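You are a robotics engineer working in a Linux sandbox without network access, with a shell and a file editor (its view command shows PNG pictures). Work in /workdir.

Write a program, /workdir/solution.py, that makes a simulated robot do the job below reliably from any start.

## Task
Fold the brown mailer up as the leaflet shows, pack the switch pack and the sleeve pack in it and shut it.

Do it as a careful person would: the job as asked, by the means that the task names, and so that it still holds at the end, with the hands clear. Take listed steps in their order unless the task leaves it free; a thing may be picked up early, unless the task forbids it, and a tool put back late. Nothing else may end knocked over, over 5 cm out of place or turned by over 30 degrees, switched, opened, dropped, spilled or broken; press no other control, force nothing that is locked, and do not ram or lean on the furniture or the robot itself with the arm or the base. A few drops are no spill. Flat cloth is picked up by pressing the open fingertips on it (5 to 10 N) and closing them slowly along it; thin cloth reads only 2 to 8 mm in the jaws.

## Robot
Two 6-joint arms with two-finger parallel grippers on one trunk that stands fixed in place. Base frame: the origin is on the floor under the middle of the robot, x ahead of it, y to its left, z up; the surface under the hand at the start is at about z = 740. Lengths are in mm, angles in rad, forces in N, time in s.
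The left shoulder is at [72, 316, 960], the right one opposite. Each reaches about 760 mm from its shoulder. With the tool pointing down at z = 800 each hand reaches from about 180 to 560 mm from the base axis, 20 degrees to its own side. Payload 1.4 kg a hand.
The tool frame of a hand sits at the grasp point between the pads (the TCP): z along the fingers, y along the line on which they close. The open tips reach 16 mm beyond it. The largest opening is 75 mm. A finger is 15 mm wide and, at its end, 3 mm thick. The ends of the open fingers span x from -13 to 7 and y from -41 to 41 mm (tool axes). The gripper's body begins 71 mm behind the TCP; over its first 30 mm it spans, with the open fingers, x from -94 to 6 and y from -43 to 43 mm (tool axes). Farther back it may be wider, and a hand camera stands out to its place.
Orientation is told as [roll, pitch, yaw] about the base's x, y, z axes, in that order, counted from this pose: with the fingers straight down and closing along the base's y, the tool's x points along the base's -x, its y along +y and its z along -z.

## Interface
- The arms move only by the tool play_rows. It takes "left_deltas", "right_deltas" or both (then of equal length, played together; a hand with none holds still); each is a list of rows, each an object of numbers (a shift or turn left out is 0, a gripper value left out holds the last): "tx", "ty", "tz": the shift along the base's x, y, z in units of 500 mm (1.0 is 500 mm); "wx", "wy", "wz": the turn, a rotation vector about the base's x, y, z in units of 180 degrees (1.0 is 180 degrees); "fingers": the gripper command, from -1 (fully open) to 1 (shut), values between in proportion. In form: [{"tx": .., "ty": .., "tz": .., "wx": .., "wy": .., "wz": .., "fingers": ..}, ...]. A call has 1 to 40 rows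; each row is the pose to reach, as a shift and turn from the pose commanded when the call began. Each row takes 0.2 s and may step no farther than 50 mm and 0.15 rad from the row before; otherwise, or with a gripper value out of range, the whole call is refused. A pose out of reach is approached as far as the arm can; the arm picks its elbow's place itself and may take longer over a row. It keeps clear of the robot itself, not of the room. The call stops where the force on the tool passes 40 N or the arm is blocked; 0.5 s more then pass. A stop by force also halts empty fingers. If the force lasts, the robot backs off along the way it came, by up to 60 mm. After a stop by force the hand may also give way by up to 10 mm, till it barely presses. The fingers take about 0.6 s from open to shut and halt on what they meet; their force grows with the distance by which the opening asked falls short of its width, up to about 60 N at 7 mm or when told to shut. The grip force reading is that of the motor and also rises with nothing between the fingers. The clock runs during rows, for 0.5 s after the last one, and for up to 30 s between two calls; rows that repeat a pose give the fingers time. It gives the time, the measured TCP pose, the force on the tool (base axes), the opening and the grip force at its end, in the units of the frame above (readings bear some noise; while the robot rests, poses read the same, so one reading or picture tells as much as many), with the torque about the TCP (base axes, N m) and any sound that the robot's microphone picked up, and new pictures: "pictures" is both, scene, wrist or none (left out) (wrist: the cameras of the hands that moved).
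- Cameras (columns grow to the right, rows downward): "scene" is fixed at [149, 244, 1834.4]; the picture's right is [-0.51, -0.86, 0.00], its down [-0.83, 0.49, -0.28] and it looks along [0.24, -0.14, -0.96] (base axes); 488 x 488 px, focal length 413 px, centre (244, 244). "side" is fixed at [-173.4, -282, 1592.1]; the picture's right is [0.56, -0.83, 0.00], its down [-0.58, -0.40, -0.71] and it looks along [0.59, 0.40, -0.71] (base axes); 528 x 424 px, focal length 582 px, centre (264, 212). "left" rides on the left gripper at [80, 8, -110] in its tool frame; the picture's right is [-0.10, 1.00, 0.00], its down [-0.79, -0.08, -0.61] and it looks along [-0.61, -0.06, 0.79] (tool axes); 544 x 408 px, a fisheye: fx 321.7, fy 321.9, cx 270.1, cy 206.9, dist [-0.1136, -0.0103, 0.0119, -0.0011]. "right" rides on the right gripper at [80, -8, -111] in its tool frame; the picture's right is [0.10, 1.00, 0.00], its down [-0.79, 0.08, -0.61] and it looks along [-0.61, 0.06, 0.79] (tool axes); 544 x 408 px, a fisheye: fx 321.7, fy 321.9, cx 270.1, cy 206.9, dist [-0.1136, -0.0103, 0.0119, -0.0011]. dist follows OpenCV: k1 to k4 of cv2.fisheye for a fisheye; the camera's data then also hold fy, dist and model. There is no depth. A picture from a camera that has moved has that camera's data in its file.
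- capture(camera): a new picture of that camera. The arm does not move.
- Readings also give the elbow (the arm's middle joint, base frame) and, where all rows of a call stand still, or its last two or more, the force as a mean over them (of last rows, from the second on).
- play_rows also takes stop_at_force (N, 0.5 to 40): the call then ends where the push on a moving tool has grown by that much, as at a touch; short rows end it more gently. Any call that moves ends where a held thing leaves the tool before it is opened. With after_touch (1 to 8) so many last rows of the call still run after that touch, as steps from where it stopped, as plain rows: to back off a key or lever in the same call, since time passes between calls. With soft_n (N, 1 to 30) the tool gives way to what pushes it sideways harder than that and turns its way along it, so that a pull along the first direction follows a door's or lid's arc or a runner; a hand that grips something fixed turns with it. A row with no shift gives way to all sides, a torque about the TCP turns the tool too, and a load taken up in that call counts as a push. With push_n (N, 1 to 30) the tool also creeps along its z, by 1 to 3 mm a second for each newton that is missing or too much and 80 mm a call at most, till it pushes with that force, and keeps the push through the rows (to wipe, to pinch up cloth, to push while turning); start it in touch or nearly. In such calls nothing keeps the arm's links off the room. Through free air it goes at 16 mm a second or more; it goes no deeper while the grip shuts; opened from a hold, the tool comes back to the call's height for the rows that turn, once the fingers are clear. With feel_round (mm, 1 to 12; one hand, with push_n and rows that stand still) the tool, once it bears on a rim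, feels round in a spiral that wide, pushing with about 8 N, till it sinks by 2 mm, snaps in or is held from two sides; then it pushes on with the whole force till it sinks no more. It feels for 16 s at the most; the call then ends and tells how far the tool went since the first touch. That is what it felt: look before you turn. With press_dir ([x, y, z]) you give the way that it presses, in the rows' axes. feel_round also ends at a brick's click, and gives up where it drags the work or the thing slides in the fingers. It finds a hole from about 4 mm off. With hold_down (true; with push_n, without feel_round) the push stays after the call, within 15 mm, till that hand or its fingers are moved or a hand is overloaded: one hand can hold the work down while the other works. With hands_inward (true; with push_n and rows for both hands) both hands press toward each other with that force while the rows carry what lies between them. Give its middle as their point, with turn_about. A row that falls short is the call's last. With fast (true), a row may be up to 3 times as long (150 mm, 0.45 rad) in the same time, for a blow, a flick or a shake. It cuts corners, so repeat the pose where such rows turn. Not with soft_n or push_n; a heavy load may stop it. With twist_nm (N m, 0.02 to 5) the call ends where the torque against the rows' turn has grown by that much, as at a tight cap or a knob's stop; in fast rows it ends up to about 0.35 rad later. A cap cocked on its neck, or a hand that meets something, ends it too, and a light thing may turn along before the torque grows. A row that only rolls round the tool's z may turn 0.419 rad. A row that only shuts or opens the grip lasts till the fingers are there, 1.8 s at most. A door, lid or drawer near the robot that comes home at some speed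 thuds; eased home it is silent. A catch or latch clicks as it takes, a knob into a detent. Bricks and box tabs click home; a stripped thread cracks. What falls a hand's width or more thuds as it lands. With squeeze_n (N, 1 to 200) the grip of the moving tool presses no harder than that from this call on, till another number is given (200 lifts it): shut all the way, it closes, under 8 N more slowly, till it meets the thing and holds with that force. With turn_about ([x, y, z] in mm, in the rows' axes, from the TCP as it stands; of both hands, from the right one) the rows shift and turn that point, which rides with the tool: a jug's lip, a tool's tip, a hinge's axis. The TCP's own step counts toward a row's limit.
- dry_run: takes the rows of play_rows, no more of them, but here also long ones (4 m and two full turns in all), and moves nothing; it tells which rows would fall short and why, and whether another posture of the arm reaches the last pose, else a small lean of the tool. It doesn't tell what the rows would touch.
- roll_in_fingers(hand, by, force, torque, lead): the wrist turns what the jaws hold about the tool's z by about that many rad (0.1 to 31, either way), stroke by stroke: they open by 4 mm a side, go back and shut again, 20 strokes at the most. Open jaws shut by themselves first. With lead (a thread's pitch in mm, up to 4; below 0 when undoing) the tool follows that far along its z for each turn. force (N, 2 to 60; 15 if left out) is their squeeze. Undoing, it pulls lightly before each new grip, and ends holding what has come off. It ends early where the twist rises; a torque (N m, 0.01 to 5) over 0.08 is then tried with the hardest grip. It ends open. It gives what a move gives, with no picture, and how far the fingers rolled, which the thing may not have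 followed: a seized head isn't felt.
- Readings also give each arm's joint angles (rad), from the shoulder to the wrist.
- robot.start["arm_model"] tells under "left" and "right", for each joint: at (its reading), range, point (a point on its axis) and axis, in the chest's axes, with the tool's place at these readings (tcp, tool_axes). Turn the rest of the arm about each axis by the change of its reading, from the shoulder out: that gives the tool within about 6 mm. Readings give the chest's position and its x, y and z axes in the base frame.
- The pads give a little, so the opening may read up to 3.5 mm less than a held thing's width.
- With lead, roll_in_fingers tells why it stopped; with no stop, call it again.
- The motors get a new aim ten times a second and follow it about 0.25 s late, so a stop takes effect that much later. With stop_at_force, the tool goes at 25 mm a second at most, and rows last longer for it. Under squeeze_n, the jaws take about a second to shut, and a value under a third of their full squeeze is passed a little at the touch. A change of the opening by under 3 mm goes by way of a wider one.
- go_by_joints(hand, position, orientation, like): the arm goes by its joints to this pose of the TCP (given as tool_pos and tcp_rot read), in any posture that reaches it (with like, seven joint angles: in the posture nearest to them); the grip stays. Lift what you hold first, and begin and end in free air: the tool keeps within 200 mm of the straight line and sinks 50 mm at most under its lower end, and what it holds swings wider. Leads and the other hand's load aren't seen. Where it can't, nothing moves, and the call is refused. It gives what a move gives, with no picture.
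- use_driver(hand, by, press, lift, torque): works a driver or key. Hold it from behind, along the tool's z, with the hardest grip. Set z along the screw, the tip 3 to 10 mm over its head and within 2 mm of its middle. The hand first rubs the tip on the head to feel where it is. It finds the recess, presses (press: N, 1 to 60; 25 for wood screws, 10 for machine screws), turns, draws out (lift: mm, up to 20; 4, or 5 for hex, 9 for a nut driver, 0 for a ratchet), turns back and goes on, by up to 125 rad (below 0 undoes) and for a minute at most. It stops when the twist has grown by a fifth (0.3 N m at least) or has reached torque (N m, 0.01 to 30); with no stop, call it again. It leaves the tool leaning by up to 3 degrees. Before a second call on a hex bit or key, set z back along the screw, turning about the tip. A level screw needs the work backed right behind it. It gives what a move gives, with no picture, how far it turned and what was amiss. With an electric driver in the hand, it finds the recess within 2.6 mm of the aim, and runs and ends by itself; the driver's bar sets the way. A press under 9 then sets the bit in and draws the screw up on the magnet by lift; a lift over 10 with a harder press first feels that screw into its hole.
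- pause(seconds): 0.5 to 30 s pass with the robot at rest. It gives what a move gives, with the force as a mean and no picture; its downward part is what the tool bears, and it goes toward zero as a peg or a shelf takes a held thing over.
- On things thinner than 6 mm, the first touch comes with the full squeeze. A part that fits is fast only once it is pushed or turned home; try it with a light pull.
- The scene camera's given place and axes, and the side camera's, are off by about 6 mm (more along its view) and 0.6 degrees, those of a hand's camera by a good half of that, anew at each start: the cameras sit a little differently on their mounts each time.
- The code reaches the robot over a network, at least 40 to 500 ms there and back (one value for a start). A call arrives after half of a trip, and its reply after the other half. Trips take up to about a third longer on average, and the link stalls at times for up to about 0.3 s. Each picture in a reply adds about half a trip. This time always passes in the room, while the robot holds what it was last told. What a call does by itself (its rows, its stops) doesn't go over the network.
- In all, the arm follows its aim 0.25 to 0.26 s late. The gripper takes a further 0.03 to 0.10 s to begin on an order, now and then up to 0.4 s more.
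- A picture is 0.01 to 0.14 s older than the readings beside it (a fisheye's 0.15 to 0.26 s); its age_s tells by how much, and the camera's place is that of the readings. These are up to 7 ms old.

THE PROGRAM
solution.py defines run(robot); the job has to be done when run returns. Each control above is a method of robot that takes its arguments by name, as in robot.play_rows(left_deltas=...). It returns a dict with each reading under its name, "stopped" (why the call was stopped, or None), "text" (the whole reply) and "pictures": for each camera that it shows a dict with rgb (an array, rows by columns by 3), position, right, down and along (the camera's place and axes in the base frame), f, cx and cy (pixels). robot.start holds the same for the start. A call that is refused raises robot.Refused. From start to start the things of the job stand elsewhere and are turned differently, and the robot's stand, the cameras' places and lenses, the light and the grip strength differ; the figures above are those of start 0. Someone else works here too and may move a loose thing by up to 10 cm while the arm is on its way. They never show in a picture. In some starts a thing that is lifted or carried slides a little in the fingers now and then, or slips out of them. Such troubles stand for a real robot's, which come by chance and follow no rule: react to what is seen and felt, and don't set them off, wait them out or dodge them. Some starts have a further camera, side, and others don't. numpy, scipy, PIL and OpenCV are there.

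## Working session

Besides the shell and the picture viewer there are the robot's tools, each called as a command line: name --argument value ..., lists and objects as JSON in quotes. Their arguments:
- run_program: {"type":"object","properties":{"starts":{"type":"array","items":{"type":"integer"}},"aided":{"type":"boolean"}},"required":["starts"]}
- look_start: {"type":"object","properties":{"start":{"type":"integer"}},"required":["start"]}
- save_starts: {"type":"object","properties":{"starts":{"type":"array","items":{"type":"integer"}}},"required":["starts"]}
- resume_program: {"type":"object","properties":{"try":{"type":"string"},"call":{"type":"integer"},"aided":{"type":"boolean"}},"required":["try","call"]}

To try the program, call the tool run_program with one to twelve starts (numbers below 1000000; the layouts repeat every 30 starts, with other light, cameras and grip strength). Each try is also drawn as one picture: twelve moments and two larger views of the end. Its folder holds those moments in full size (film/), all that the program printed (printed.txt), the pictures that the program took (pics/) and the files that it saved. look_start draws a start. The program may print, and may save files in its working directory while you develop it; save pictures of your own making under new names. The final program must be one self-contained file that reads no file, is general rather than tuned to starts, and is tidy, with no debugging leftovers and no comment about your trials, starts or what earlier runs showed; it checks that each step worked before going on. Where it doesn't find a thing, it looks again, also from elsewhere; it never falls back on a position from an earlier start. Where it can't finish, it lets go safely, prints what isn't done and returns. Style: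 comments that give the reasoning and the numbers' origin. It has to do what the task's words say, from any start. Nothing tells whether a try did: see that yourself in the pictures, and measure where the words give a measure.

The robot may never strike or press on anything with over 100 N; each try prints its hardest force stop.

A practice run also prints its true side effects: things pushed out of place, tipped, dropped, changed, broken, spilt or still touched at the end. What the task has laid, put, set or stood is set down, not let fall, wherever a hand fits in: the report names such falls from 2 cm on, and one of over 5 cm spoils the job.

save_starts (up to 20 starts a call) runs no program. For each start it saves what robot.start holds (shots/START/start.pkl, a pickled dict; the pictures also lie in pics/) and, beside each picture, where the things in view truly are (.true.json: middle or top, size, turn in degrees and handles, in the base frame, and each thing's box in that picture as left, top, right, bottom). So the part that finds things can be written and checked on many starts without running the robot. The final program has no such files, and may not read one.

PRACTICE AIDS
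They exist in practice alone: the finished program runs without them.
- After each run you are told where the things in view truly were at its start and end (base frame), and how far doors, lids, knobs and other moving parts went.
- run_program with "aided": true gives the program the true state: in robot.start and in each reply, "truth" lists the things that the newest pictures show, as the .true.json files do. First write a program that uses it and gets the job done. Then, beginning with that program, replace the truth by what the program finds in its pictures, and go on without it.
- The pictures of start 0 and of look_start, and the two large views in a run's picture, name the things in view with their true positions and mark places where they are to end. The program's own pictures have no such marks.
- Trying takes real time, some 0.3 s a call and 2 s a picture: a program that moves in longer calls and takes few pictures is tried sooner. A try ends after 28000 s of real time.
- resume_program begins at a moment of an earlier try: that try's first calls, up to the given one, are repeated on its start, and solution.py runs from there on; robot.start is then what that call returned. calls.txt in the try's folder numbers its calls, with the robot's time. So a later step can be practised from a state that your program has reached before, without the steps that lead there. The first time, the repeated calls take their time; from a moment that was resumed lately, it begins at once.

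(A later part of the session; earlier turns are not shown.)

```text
truly, at the end (base frame, mm): brown mailer middle [427.0, 1.0, 741.0], turned -94.0 degrees; switch pack middle [427.0, 3.0, 752.0], turned 84.0 degrees; brown mailer inside top [431.0, 1.0, 743.0], turned -94.0 degrees; sleeve pack middle [426.0, -1.0, 769.0], turned 86.0 degrees; scrap tray middle [455.0, -540.0, 754.0], turned -90.0 degrees; rusty switch middle [360.0, -650.0, 744.0], turned -85.0 degrees; switch lead middle [505.0, -637.0, 742.0]; brown mailer left wall top middle [434.0, 91.0, 803.0], turned to 90.1 degrees (shut 90.0, open 0.0); brown mailer left front ear middle [402.0, 93.0, 771.0], turned to 89.5 degrees (shut 90.0, open 0.0); brown mailer right wall top middle [420.0, -89.0, 803.0], turned to 89.2 degrees (shut 90.0, open 0.0); brown mailer right front ear middle [389.0, -87.0, 771.0], turned to 89.5 degrees (shut 90.0, open 0.0); brown mailer left outer wall middle [434.0, 94.0, 772.0], turned to 89.5 degrees (shut 90.0, open 0.0); brown mailer right outer wall middle [420.0, -92.0, 772.0], turned to 89.5 degrees (shut 90.0, open 0.0); brown mailer left inner wall middle [433.0, 87.0, 773.0], turned to 89.2 degrees (shut 90.0, open 0.0); brown mailer left lid wing middle [434.0, 82.0, 778.0], turned to 91.3 degrees (shut 90.0, open 0.0); bright switch middle [500.0, -675.0, 744.0], turned -96.0 degrees
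truly, parts that move: brown mailer right front ear turns from 90 (shut) to 0 (open) degrees: -0 at the start, -28.9 to 156 on the way, 89.5 at the end; brown mailer left inner wall turns from 90 (shut) to 0 (open) degrees: -0 at the start, -0 to 111.5 on the way, 89.2 at the end; brown mailer left wall top turns from 90 (shut) to 0 (open) degrees: -0 at the start, -0.8 to 98.2 on the way, 90.1 at the end; brown mailer left back ear turns from 90 (shut) to 0 (open) degrees: -0 at the start, -20.2 to 148 on the way, 89.5 at the end; brown mailer left lid wing turns from 90 (shut) to 0 (open) degrees: -0 at the start, -33 to 153 on the way, 91.3 at the end; brown mailer left outer wall turns from 90 (shut) to 0 (open) degrees: -0 at the start, -0.1 to 90.2 on the way, 89.5 at the end; brown mailer back wall turns from 90 (shut) to 0 (open) degrees: -0 at the start, -0.1 to 146.3 on the way, 91 at the end; brown mailer left front ear turns from 90 (shut) to 0 (open) degrees: -0 at the start, -25 to 153.9 on the way, 89.5 at the end
The mailer is folded, packed and shut.

start 162: the program ran to its end; ended at 1404 s after 559 calls; force stops 0; side effects: none; picture: runs/104_start162/film.png
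truly, at the start (base frame, mm): brown mailer middle [356.0, 150.0, 742.0], turned -47.0 degrees; switch pack middle [352.0, -152.0, 749.0], turned -17.0 degrees; brown mailer inside top [359.0, 153.0, 743.0], turned -47.0 degrees; sleeve pack middle [304.0, 571.0, 748.0], turned -170.0 degrees; brown mailer front wall middle [293.0, 91.0, 742.0], turned to -0.0 degrees (shut 90.0, open 0.0); brown mailer right front ear middle [373.0, 8.0, 742.0], turned to -0.0 degrees (shut 90.0, open 0.0); brown mailer left inner wall middle [225.0, 289.0, 742.0], turned to -0.0 degrees (shut 90.0, open 0.0); brown mailer left wall top middle [248.0, 265.0, 742.0], turned to -0.0 degrees (shut 90.0, open 0.0); brown mailer left back ear middle [340.0, 292.0, 742.0], turned to -0.0 degrees (shut 90.0, open 0.0); brown mailer left outer wall middle [271.0, 240.0, 742.0], turned to -0.0 degrees (shut 90.0, open 0.0); brown mailer right outer wall middle [442.0, 60.0, 742.0], turned to -0.0 degrees (shut 90.0, open 0.0); brown mailer left front ear middle [215.0, 175.0, 742.0], turned to -0.0 degrees (shut 90.0, open 0.0); brown mailer right wall top middle [465.0, 35.0, 742.0], turned to -0.0 degrees (shut 90.0, open 0.0); brown mailer left lid wing middle [410.0, 345.0, 742.0], turned to -0.0 degrees (shut 90.0, open 0.0); brown mailer right inner wall middle [488.0, 11.0, 742.0], turned to -0.0 degrees (shut 90.0, open 0.0); brown mailer back wall middle [420.0, 210.0, 742.0], turned to -0.0 degrees (shut 90.0, open 0.0)
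truly, at the end (base frame, mm): brown mailer middle [428.0, -4.0, 741.0], turned -103.0 degrees; switch pack middle [428.0, -1.0, 752.0], turned 77.0 degrees; brown mailer inside top [432.0, -5.0, 743.0], turned -103.0 degrees; sleeve pack middle [425.0, -2.0, 769.0], turned 77.0 degrees; scrap tray middle [405.0, -440.0, 754.0], turned -90.0 degrees; rusty switch middle [310.0, -550.0, 744.0], turned -85.0 degrees; switch lead middle [455.0, -537.0, 742.0]; bright switch middle [450.0, -575.0, 744.0], turned -96.0 degrees; brown mailer right wall top middle [408.0, -92.0, 803.0], turned to 88.4 degrees (shut 90.0, open 0.0); brown mailer left front ear middle [417.0, 91.0, 771.0], turned to 89.5 degrees (shut 90.0, open 0.0); brown mailer left wall top middle [448.0, 84.0, 803.0], turned to 85.8 degrees (shut 90.0, open 0.0); brown mailer right outer wall middle [408.0, -95.0, 772.0], turned to 89.5 degrees (shut 90.0, open 0.0); brown mailer right front ear middle [377.0, -85.0, 771.0], turned to 89.5 degrees (shut 90.0, open 0.0); brown mailer right inner wall middle [409.0, -88.0, 773.0], turned to 90.9 degrees (shut 90.0, open 0.0); brown mailer left outer wall middle [449.0, 88.0, 772.0], turned to 89.6 degrees (shut 90.0, open 0.0); brown mailer right lid wing middle [411.0, -84.0, 778.0], turned to 90.3 degrees (shut 90.0, open 0.0)
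truly, parts that move: brown mailer front wall turns from 90 (shut) to 0 (open) degrees: -0 at the start, -0.1 to 147.5 on the way, 89.1 at the end; brown mailer right front ear turns from 90 (shut) to 0 (open) degrees: -0 at the start, -27.8 to 155.6 on the way, 89.5 at the end; brown mailer left inner wall turns from 90 (shut) to 0 (open) degrees: -0 at the start, -1.4 to 111.2 on the way, 93.5 at the end; brown mailer left wall top turns from 90 (shut) to 0 (open) degrees: -0 at the start, -0.6 to 98.1 on the way, 85.8 at the end; brown mailer left back ear turns from 90 (shut) to 0 (open) degrees: -0 at the start, -19.7 to 138.2 on the way, 89.5 at the end; brown mailer left outer wall turns from 90 (shut) to 0 (open) degrees: -0 at the start, -0.1 to 90.2 on the way, 89.6 at the end; brown mailer right outer wall turns from 90 (shut) to 0 (open) degrees: -0 at the start, -6.2 to 90.3 on the way, 89.5 at the end; brown mailer left front ear turns from 90 (shut) to 0 (open) degrees: -0 at the start, -23.8 to 156.1 on the way, 89.5 at the end
lay the switch pack aside: stopped in row 8 (right hand): the held thing left the tool; the commanded pose is now the measured one
The mailer is folded, packed and shut.

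start 163: the program ran to its end; ended at 1357 s after 486 calls; force stops 0; side effects: none; picture: runs/104_start163/film.png
truly, at the start (base frame, mm): brown mailer middle [459.0, 46.0, 742.0], turned -137.0 degrees; switch pack middle [384.0, -263.0, 749.0], turned -144.0 degrees; brown mailer inside top [461.0, 43.0, 743.0], turned -137.0 degrees; sleeve pack middle [370.0, 447.0, 748.0], turned 133.0 degrees; brown mailer right inner wall middle [319.0, -85.0, 742.0], turned to -0.0 degrees (shut 90.0, open 0.0); brown mailer right wall top middle [343.0, -62.0, 742.0], turned to -0.0 degrees (shut 90.0, open 0.0); brown mailer right front ear middle [316.0, 30.0, 742.0], turned to -0.0 degrees (shut 90.0, open 0.0); brown mailer right outer wall middle [368.0, -39.0, 742.0], turned to -0.0 degrees (shut 90.0, open 0.0); brown mailer front wall middle [400.0, 109.0, 742.0], turned to -0.0 degrees (shut 90.0, open 0.0); brown mailer left front ear middle [484.0, 187.0, 742.0], turned to -0.0 degrees (shut 90.0, open 0.0); brown mailer right back ear middle [433.0, -95.0, 742.0], turned to -0.0 degrees (shut 90.0, open 0.0); brown mailer left outer wall middle [549.0, 131.0, 742.0], turned to -0.0 degrees (shut 90.0, open 0.0); brown mailer left wall top middle [574.0, 154.0, 742.0], turned to -0.0 degrees (shut 90.0, open 0.0); brown mailer right lid wing middle [501.0, -152.0, 742.0], turned to -0.0 degrees (shut 90.0, open 0.0); brown mailer back wall middle [518.0, -18.0, 742.0], turned to -0.0 degrees (shut 90.0, open 0.0); brown mailer left inner wall middle [598.0, 177.0, 742.0], turned to -0.0 degrees (shut 90.0, open 0.0)
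truly, at the end (base frame, mm): brown mailer middle [419.0, 12.0, 741.0], turned -93.0 degrees; switch pack middle [419.0, 13.0, 752.0], turned -93.0 degrees; brown mailer inside top [423.0, 11.0, 743.0], turned -93.0 degrees; sleeve pack middle [417.0, 9.0, 769.0], turned 88.0 degrees; scrap tray middle [455.0, -540.0, 754.0], turned -90.0 degrees; rusty switch middle [360.0, -650.0, 744.0], turned -85.0 degrees; brown mailer left wall top middle [424.0, 102.0, 803.0], turned to 90.3 degrees (shut 90.0, open 0.0); brown mailer left front ear middle [391.0, 103.0, 772.0], turned to 89.5 degrees (shut 90.0, open 0.0); switch lead middle [505.0, -637.0, 742.0]; brown mailer right wall top middle [414.0, -78.0, 803.0], turned to 84.0 degrees (shut 90.0, open 0.0); brown mailer left outer wall middle [424.0, 105.0, 772.0], turned to 89.5 degrees (shut 90.0, open 0.0); brown mailer right front ear middle [381.0, -77.0, 772.0], turned to 89.5 degrees (shut 90.0, open 0.0); brown mailer left inner wall middle [423.0, 98.0, 772.0], turned to 89.0 degrees (shut 90.0, open 0.0); brown mailer right outer wall middle [414.0, -82.0, 772.0], turned to 89.6 degrees (shut 90.0, open 0.0); brown mailer left lid wing middle [424.0, 93.0, 778.0], turned to 90.9 degrees (shut 90.0, open 0.0); brown mailer right inner wall middle [414.0, -75.0, 773.0], turned to 95.3 degrees (shut 90.0, open 0.0)
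truly, parts that move: brown mailer right inner wall turns from 90 (shut) to 0 (open) degrees: -0 at the start, -1.6 to 110.9 on the way, 95.3 at the end; brown mailer right wall top turns from 90 (shut) to 0 (open) degrees: -0 at the start, -0.9 to 98.3 on the way, 84 at the end; brown mailer right front ear turns from 90 (shut) to 0 (open) degrees: -0 at the start, -29.7 to 154.6 on the way, 89.5 at the end; brown mailer right outer wall turns from 90 (shut) to 0 (open) degrees: -0 at the start, -8.4 to 90.1 on the way, 89.6 at the end; brown mailer front wall turns from 90 (shut) to 0 (open) degrees: -0 at the start, -0.1 to 148.2 on the way, 87.5 at the end; brown mailer left front ear turns from 90 (shut) to 0 (open) degrees: -0 at the start, -25 to 156.8 on the way, 89.5 at the end; brown mailer right back ear turns from 90 (shut) to 0 (open) degrees: -0 at the start, -27.8 to 145.1 on the way, 89.5 at the end; brown mailer left outer wall turns from 90 (shut) to 0 (open) degrees: -0 at the start, -0.8 to 90 on the way, 89.5 at the end
The mailer is folded, packed and shut.

start 164: the program ran to its end; ended at 1466 s after 514 calls; force stops 0; side effects: none; picture: runs/104_start164/film.png
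truly, at the start (base frame, mm): brown mailer middle [363.0, -32.0, 742.0], turned -120.0 degrees; switch pack middle [531.0, -328.0, 749.0], turned 23.0 degrees; brown mailer inside top [366.0, -34.0, 743.0], turned -120.0 degrees; sleeve pack middle [558.0, 260.0, 748.0], turned 81.0 degrees; brown mailer right outer wall middle [300.0, -139.0, 742.0], turned to -0.0 degrees (shut 90.0, open 0.0); brown mailer left front ear middle [347.0, 110.0, 742.0], turned to -0.0 degrees (shut 90.0, open 0.0); brown mailer right wall top middle [283.0, -168.0, 742.0], turned to -0.0 degrees (shut 90.0, open 0.0); brown mailer right inner wall middle [266.0, -197.0, 742.0], turned to -0.0 degrees (shut 90.0, open 0.0); brown mailer right front ear middle [231.0, -88.0, 742.0], turned to -0.0 degrees (shut 90.0, open 0.0); brown mailer right back ear middle [379.0, -175.0, 742.0], turned to -0.0 degrees (shut 90.0, open 0.0); brown mailer front wall middle [288.0, 12.0, 742.0], turned to -0.0 degrees (shut 90.0, open 0.0); brown mailer left outer wall middle [426.0, 75.0, 742.0], turned to 0.0 degrees (shut 90.0, open 0.0); brown mailer left wall top middle [443.0, 104.0, 742.0], turned to -0.0 degrees (shut 90.0, open 0.0); brown mailer back wall middle [438.0, -76.0, 742.0], turned to -0.0 degrees (shut 90.0, open 0.0); brown mailer left inner wall middle [460.0, 133.0, 742.0], turned to -0.0 degrees (shut 90.0, open 0.0); brown mailer right lid wing middle [459.0, -210.0, 742.0], turned to -0.0 degrees (shut 90.0, open 0.0)
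truly, at the end (base frame, mm): brown mailer middle [427.0, -7.0, 741.0], turned -94.0 degrees; switch pack middle [427.0, -7.0, 752.0], turned 86.0 degrees; brown mailer inside top [431.0, -7.0, 743.0], turned -94.0 degrees; sleeve pack middle [425.0, -10.0, 769.0], turned 86.0 degrees; scrap tray middle [455.0, -540.0, 754.0], turned -90.0 degrees; rusty switch middle [360.0, -650.0, 744.0], turned -85.0 degrees; brown mailer right wall top middle [421.0, -97.0, 803.0], turned to 87.6 degrees (shut 90.0, open 0.0); brown mailer right front ear middle [389.0, -95.0, 771.0], turned to 89.5 degrees (shut 90.0, open 0.0); switch lead middle [505.0, -637.0, 742.0]; brown mailer right outer wall middle [421.0, -100.0, 772.0], turned to 89.5 degrees (shut 90.0, open 0.0); brown mailer left wall top middle [433.0, 83.0, 803.0], turned to 86.7 degrees (shut 90.0, open 0.0); brown mailer left front ear middle [401.0, 85.0, 771.0], turned to 89.5 degrees (shut 90.0, open 0.0); brown mailer right inner wall middle [421.0, -93.0, 773.0], turned to 91.7 degrees (shut 90.0, open 0.0); brown mailer right lid wing middle [423.0, -88.0, 778.0], turned to 91.9 degrees (shut 90.0, open 0.0); brown mailer left outer wall middle [433.0, 87.0, 772.0], turned to 89.6 degrees (shut 90.0, open 0.0); brown mailer right back ear middle [452.0, -99.0, 770.0], turned to 89.5 degrees (shut 90.0, open 0.0)
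truly, parts that move: brown mailer right outer wall turns from 90 (shut) to 0 (open) degrees: -0 at the start, -7.3 to 90.4 on the way, 89.5 at the end; brown mailer left front ear turns from 90 (shut) to 0 (open) degrees: -0 at the start, -24.7 to 157.7 on the way, 89.5 at the end; brown mailer right wall top turns from 90 (shut) to 0 (open) degrees: -0 at the start, -0.9 to 98.3 on the way, 87.6 at the end; brown mailer right inner wall turns from 90 (shut) to 0 (open) degrees: -0 at the start, -0.9 to 111.1 on the way, 91.7 at the end; brown mailer right front ear turns from 90 (shut) to 0 (open) degrees: -0 at the start, -29 to 155.6 on the way, 89.5 at the end; brown mailer right back ear turns from 90 (shut) to 0 (open) degrees: -0 at the start, -26.7 to 145.6 on the way, 89.5 at the end; brown mailer front wall turns from 90 (shut) to 0 (open) degrees: -0 at the start, -0.1 to 148 on the way, 89.1 at the end; brown mailer left outer wall turns from 90 (shut) to 0 (open) degrees: 0 at the start, -0.2 to 90 on the way, 89.6 at the end
The mailer is folded, packed and shut.

start 165: the program ran to its end; ended at 1245 s after 508 calls; force stops 0; side effects: none; picture: runs/104_start165/film.png
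truly, at the start (base frame, mm): brown mailer middle [374.0, 162.0, 742.0], turned -12.0 degrees; switch pack middle [363.0, -107.0, 749.0], turned 11.0 degrees; brown mailer inside top [375.0, 166.0, 743.0], turned -12.0 degrees; sleeve pack middle [271.0, 523.0, 748.0], turned -152.0 degrees; brown mailer left front ear middle [243.0, 102.0, 742.0], turned to -0.0 degrees (shut 90.0, open 0.0); brown mailer front wall middle [356.0, 77.0, 742.0], turned to -0.0 degrees (shut 90.0, open 0.0); brown mailer left back ear middle [279.0, 270.0, 742.0], turned to -0.0 degrees (shut 90.0, open 0.0); brown mailer left lid wing middle [308.0, 353.0, 742.0], turned to -0.0 degrees (shut 90.0, open 0.0); brown mailer left wall top middle [219.0, 195.0, 742.0], turned to -0.0 degrees (shut 90.0, open 0.0); brown mailer left outer wall middle [252.0, 188.0, 742.0], turned to -0.0 degrees (shut 90.0, open 0.0); brown mailer left inner wall middle [187.0, 202.0, 742.0], turned to -0.0 degrees (shut 90.0, open 0.0); brown mailer back wall middle [392.0, 247.0, 742.0], turned to -0.1 degrees (shut 90.0, open 0.0); brown mailer right front ear middle [468.0, 54.0, 742.0], turned to -0.0 degrees (shut 90.0, open 0.0); brown mailer lid middle [410.0, 331.0, 742.0], turned to 0.0 degrees (shut 90.0, open 0.0); brown mailer tuck flap middle [427.0, 411.0, 742.0], turned to 0.0 degrees (shut 90.0, open 0.0); brown mailer right outer wall middle [495.0, 136.0, 742.0], turned to -0.0 degrees (shut 90.0, open 0.0)
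truly, at the end (base frame, mm): brown mailer middle [408.0, -1.0, 741.0], turned -91.0 degrees; switch pack middle [409.0, -2.0, 752.0], turned 90.0 degrees; brown mailer inside top [412.0, -1.0, 743.0], turned -91.0 degrees; sleeve pack middle [408.0, -4.0, 769.0], turned 90.0 degrees; scrap tray middle [405.0, -440.0, 754.0], turned -90.0 degrees; rusty switch middle [310.0, -550.0, 744.0], turned -85.0 degrees; switch lead middle [455.0, -537.0, 742.0]; bright switch middle [450.0, -575.0, 744.0], turned -96.0 degrees; brown mailer right wall top middle [407.0, -92.0, 803.0], turned to 84.6 degrees (shut 90.0, open 0.0); brown mailer right front ear middle [375.0, -91.0, 771.0], turned to 89.5 degrees (shut 90.0, open 0.0); brown mailer left wall top middle [409.0, 89.0, 803.0], turned to 90.1 degrees (shut 90.0, open 0.0); brown mailer left front ear middle [377.0, 89.0, 771.0], turned to 89.5 degrees (shut 90.0, open 0.0); brown mailer right outer wall middle [407.0, -95.0, 772.0], turned to 89.6 degrees (shut 90.0, open 0.0); brown mailer left outer wall middle [409.0, 92.0, 772.0], turned to 89.5 degrees (shut 90.0, open 0.0); brown mailer right inner wall middle [407.0, -88.0, 773.0], turned to 94.7 degrees (shut 90.0, open 0.0); brown mailer right lid wing middle [408.0, -82.0, 778.0], turned to 92.5 degrees (shut 90.0, open 0.0)
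truly, parts that move: brown mailer left front ear turns from 90 (shut) to 0 (open) degrees: -0 at the start, -24.9 to 150.2 on the way, 89.5 at the end; brown mailer front wall turns from 90 (shut) to 0 (open) degrees: -0 at the start, -0.1 to 148.1 on the way, 89.1 at the end; brown mailer left back ear turns from 90 (shut) to 0 (open) degrees: -0 at the start, -22.2 to 147.8 on the way, 89.5 at the end; brown mailer left lid wing turns from 90 (shut) to 0 (open) degrees: -0 at the start, -35.3 to 153.5 on the way, 90.7 at the end; brown mailer left wall top turns from 90 (shut) to 0 (open) degrees: -0 at the start, -1 to 98.6 on the way, 90.1 at the end; brown mailer left outer wall turns from 90 (shut) to 0 (open) degrees: -0 at the start, -0.1 to 90.4 on the way, 89.5 at the end; brown mailer left inner wall turns from 90 (shut) to 0 (open) degrees: -0 at the start, -0 to 108.7 on the way, 89.3 at the end; brown mailer back wall turns from 90 (shut) to 0 (open) degrees: -0.1 at the start, -0.1 to 146.8 on the way, 91.1 at the end
The mailer is folded, packed and shut.

start 166: the program ran to its end; ended at 917 s after 390 calls; force stops 0; side effects: none; picture: runs/104_start166/film.png
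truly, at the start (base frame, mm): brown mailer middle [485.0, 55.0, 742.0], turned 30.0 degrees; switch pack middle [375.0, -273.0, 749.0], turned -75.0 degrees; brown mailer inside top [483.0, 58.0, 743.0], turned 30.0 degrees; sleeve pack middle [466.0, 409.0, 748.0], turned -170.0 degrees; brown mailer left inner wall middle [319.0, -40.0, 742.0], turned to -0.0 degrees (shut 90.0, open 0.0); brown mailer left wall top middle [348.0, -24.0, 742.0], turned to -0.0 degrees (shut 90.0, open 0.0); brown mailer left outer wall middle [377.0, -7.0, 742.0], turned to -0.0 degrees (shut 90.0, open 0.0); brown mailer left front ear middle [428.0, -77.0, 742.0], turned to -0.0 degrees (shut 90.0, open 0.0); brown mailer left back ear middle [342.0, 72.0, 742.0], turned to -0.0 degrees (shut 90.0, open 0.0); brown mailer front wall middle [528.0, -21.0, 742.0], turned to -0.0 degrees (shut 90.0, open 0.0); brown mailer left lid wing middle [308.0, 153.0, 742.0], turned to -0.0 degrees (shut 90.0, open 0.0); brown mailer back wall middle [441.0, 130.0, 742.0], turned to -0.0 degrees (shut 90.0, open 0.0); brown mailer tuck flap middle [358.0, 275.0, 741.0], turned to 0.0 degrees (shut 90.0, open 0.0); brown mailer lid middle [399.0, 204.0, 742.0], turned to 0.0 degrees (shut 90.0, open 0.0); brown mailer right front ear middle [627.0, 38.0, 742.0], turned to -0.0 degrees (shut 90.0, open 0.0); brown mailer right outer wall middle [592.0, 116.0, 742.0], turned to -0.0 degrees (shut 90.0, open 0.0)
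truly, at the end (base frame, mm): brown mailer middle [423.0, -14.0, 741.0], turned -85.0 degrees; switch pack middle [389.0, -375.0, 749.0], turned -1.0 degrees; brown mailer inside top [427.0, -14.0, 743.0], turned -85.0 degrees; sleeve pack middle [466.0, 409.0, 748.0], turned -170.0 degrees; scrap tray middle [505.0, -540.0, 754.0], turned -90.0 degrees; brown mailer left inner wall middle [406.0, 176.0, 743.0], turned to 0.1 degrees (shut 90.0, open 0.0); rusty switch middle [410.0, -650.0, 744.0], turned -85.0 degrees; brown mailer right wall top middle [435.0, -146.0, 792.0], turned to 32.8 degrees (shut 90.0, open 0.0); brown mailer left wall top middle [409.0, 143.0, 742.0], turned to -0.1 degrees (shut 90.0, open 0.0); brown mailer right inner wall middle [432.0, -119.0, 807.0], turned to 72.9 degrees (shut 90.0, open 0.0); brown mailer right outer wall middle [433.0, -126.0, 765.0], turned to 50.6 degrees (shut 90.0, open 0.0); brown mailer right front ear middle [399.0, -107.0, 771.0], turned to 89.3 degrees (shut 90.0, open 0.0); brown mailer left outer wall middle [412.0, 109.0, 742.0], turned to 0.7 degrees (shut 90.0, open 0.0); brown mailer left lid wing middle [489.0, 95.0, 857.0], turned to -18.8 degrees (shut 90.0, open 0.0); brown mailer right lid wing middle [501.0, -112.0, 857.0], turned to -0.6 degrees (shut 90.0, open 0.0); brown mailer left front ear middle [383.0, 71.0, 771.0], turned to 93.9 degrees (shut 90.0, open 0.0)
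truly, parts that move: brown mailer left inner wall turns from 90 (shut) to 0 (open) degrees: -0 at the start, -0 to 1 on the way, 0.1 at the end; brown mailer left wall top turns from 90 (shut) to 0 (open) degrees: -0 at the start, -0.8 to -0 on the way, -0.1 at the end; brown mailer left outer wall turns from 90 (shut) to 0 (open) degrees: -0 at the start, -0.2 to 2.1 on the way, 0.7 at the end; brown mailer left front ear turns from 90 (shut) to 0 (open) degrees: -0 at the start, -24.7 to 157.7 on the way, 93.9 at the end; brown mailer left back ear turns from 90 (shut) to 0 (open) degrees: -0 at the start, -23.7 to 140.8 on the way, 83.7 at the end; brown mailer front wall turns from 90 (shut) to 0 (open) degrees: -0 at the start, -0.1 to 147.9 on the way, 88.9 at the end; brown mailer left lid wing turns from 90 (shut) to 0 (open) degrees: -0 at the start, -42.8 to 0.2 on the way, -18.8 at the end; brown mailer back wall turns from 90 (shut) to 0 (open) degrees: -0 at the start, -0.1 to 146.5 on the way, 84.3 at the end
fold the right back ear: the mailer does not look as it should
fold the right side wall: the side wall springs open
fold the right side wall: the side wall springs open
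fold the right side wall: the side wall springs open
fold the right side wall: the side wall springs open
Not done: fold the right side wall; fold the left side wall; pack the switch pack; pack the sleeve pack; fold the tuck flap; fold the left wing; fold the right wing; crease the lid; shut the lid

start 167: the program ran to its end; ended at 1573 s after 532 calls; force stops 0; side effects: none; picture: runs/104_start167/film.png
truly, at the start (base frame, mm): brown mailer middle [481.0, -46.0, 742.0], turned -48.0 degrees; switch pack middle [397.0, -300.0, 749.0], turned 62.0 degrees; brown mailer inside top [484.0, -44.0, 743.0], turned -48.0 degrees; sleeve pack middle [501.0, 337.0, 748.0], turned -2.0 degrees; brown mailer front wall middle [417.0, -105.0, 742.0], turned to -0.0 degrees (shut 90.0, open 0.0); brown mailer right front ear middle [494.0, -189.0, 742.0], turned to -0.0 degrees (shut 90.0, open 0.0); brown mailer left inner wall middle [353.0, 95.0, 742.0], turned to -0.0 degrees (shut 90.0, open 0.0); brown mailer left wall top middle [375.0, 71.0, 742.0], turned to -0.0 degrees (shut 90.0, open 0.0); brown mailer left outer wall middle [398.0, 46.0, 742.0], turned to -0.0 degrees (shut 90.0, open 0.0); brown mailer left front ear middle [340.0, -19.0, 742.0], turned to -0.0 degrees (shut 90.0, open 0.0); brown mailer left back ear middle [467.0, 96.0, 742.0], turned to -0.0 degrees (shut 90.0, open 0.0); brown mailer right outer wall middle [564.0, -138.0, 742.0], turned to -0.0 degrees (shut 90.0, open 0.0); brown mailer right wall top middle [587.0, -163.0, 742.0], turned to -0.0 degrees (shut 90.0, open 0.0); brown mailer right inner wall middle [609.0, -188.0, 742.0], turned to -0.0 degrees (shut 90.0, open 0.0); brown mailer left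 lid wing middle [539.0, 147.0, 742.0], turned to -0.0 degrees (shut 90.0, open 0.0); brown mailer back wall middle [546.0, 12.0, 742.0], turned to -0.0 degrees (shut 90.0, open 0.0)
truly, at the end (base frame, mm): brown mailer middle [426.0, 1.0, 741.0], turned -92.0 degrees; switch pack middle [423.0, 1.0, 752.0], turned 88.0 degrees; brown mailer inside top [430.0, 1.0, 743.0], turned -92.0 degrees; sleeve pack middle [421.0, -3.0, 769.0], turned -91.0 degrees; scrap tray middle [505.0, -540.0, 754.0], turned -90.0 degrees; rusty switch middle [410.0, -650.0, 744.0], turned -85.0 degrees; brown mailer left wall top middle [429.0, 91.0, 803.0], turned to 89.7 degrees (shut 90.0, open 0.0); brown mailer right wall top middle [424.0, -90.0, 803.0], turned to 85.6 degrees (shut 90.0, open 0.0); brown mailer left front ear middle [397.0, 92.0, 771.0], turned to 89.5 degrees (shut 90.0, open 0.0); brown mailer right front ear middle [392.0, -88.0, 771.0], turned to 89.5 degrees (shut 90.0, open 0.0); brown mailer left outer wall middle [429.0, 94.0, 772.0], turned to 89.5 degrees (shut 90.0, open 0.0); brown mailer right outer wall middle [424.0, -93.0, 772.0], turned to 89.6 degrees (shut 90.0, open 0.0); brown mailer left inner wall middle [429.0, 87.0, 773.0], turned to 89.7 degrees (shut 90.0, open 0.0); brown mailer right inner wall middle [424.0, -86.0, 773.0], turned to 93.7 degrees (shut 90.0, open 0.0); brown mailer left lid wing middle [430.0, 82.0, 778.0], turned to 92.6 degrees (shut 90.0, open 0.0); brown mailer right lid wing middle [425.0, -80.0, 778.0], turned to 92.4 degrees (shut 90.0, open 0.0)
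truly, parts that move: brown mailer front wall turns from 90 (shut) to 0 (open) degrees: -0 at the start, -0.1 to 148.1 on the way, 89.1 at the end; brown mailer right front ear turns from 90 (shut) to 0 (open) degrees: -0 at the start, -29.3 to 150.2 on the way, 89.5 at the end; brown mailer left inner wall turns from 90 (shut) to 0 (open) degrees: -0 at the start, -0.6 to 110.6 on the way, 89.7 at the end; brown mailer left wall top turns from 90 (shut) to 0 (open) degrees: -0 at the start, -0.9 to 97.9 on the way, 89.7 at the end; brown mailer left outer wall turns from 90 (shut) to 0 (open) degrees: -0 at the start, -0.4 to 90.4 on the way, 89.5 at the end; brown mailer left front ear turns from 90 (shut) to 0 (open) degrees: -0 at the start, -25.2 to 157.4 on the way, 89.5 at the end; brown mailer left back ear turns from 90 (shut) to 0 (open) degrees: -0 at the start, -21.1 to 144.2 on the way, 89.5 at the end; brown mailer right outer wall turns from 90 (shut) to 0 (open) degrees: -0 at the start, -9.1 to 90.4 on the way, 89.6 at the end
The mailer is folded, packed and shut.
```

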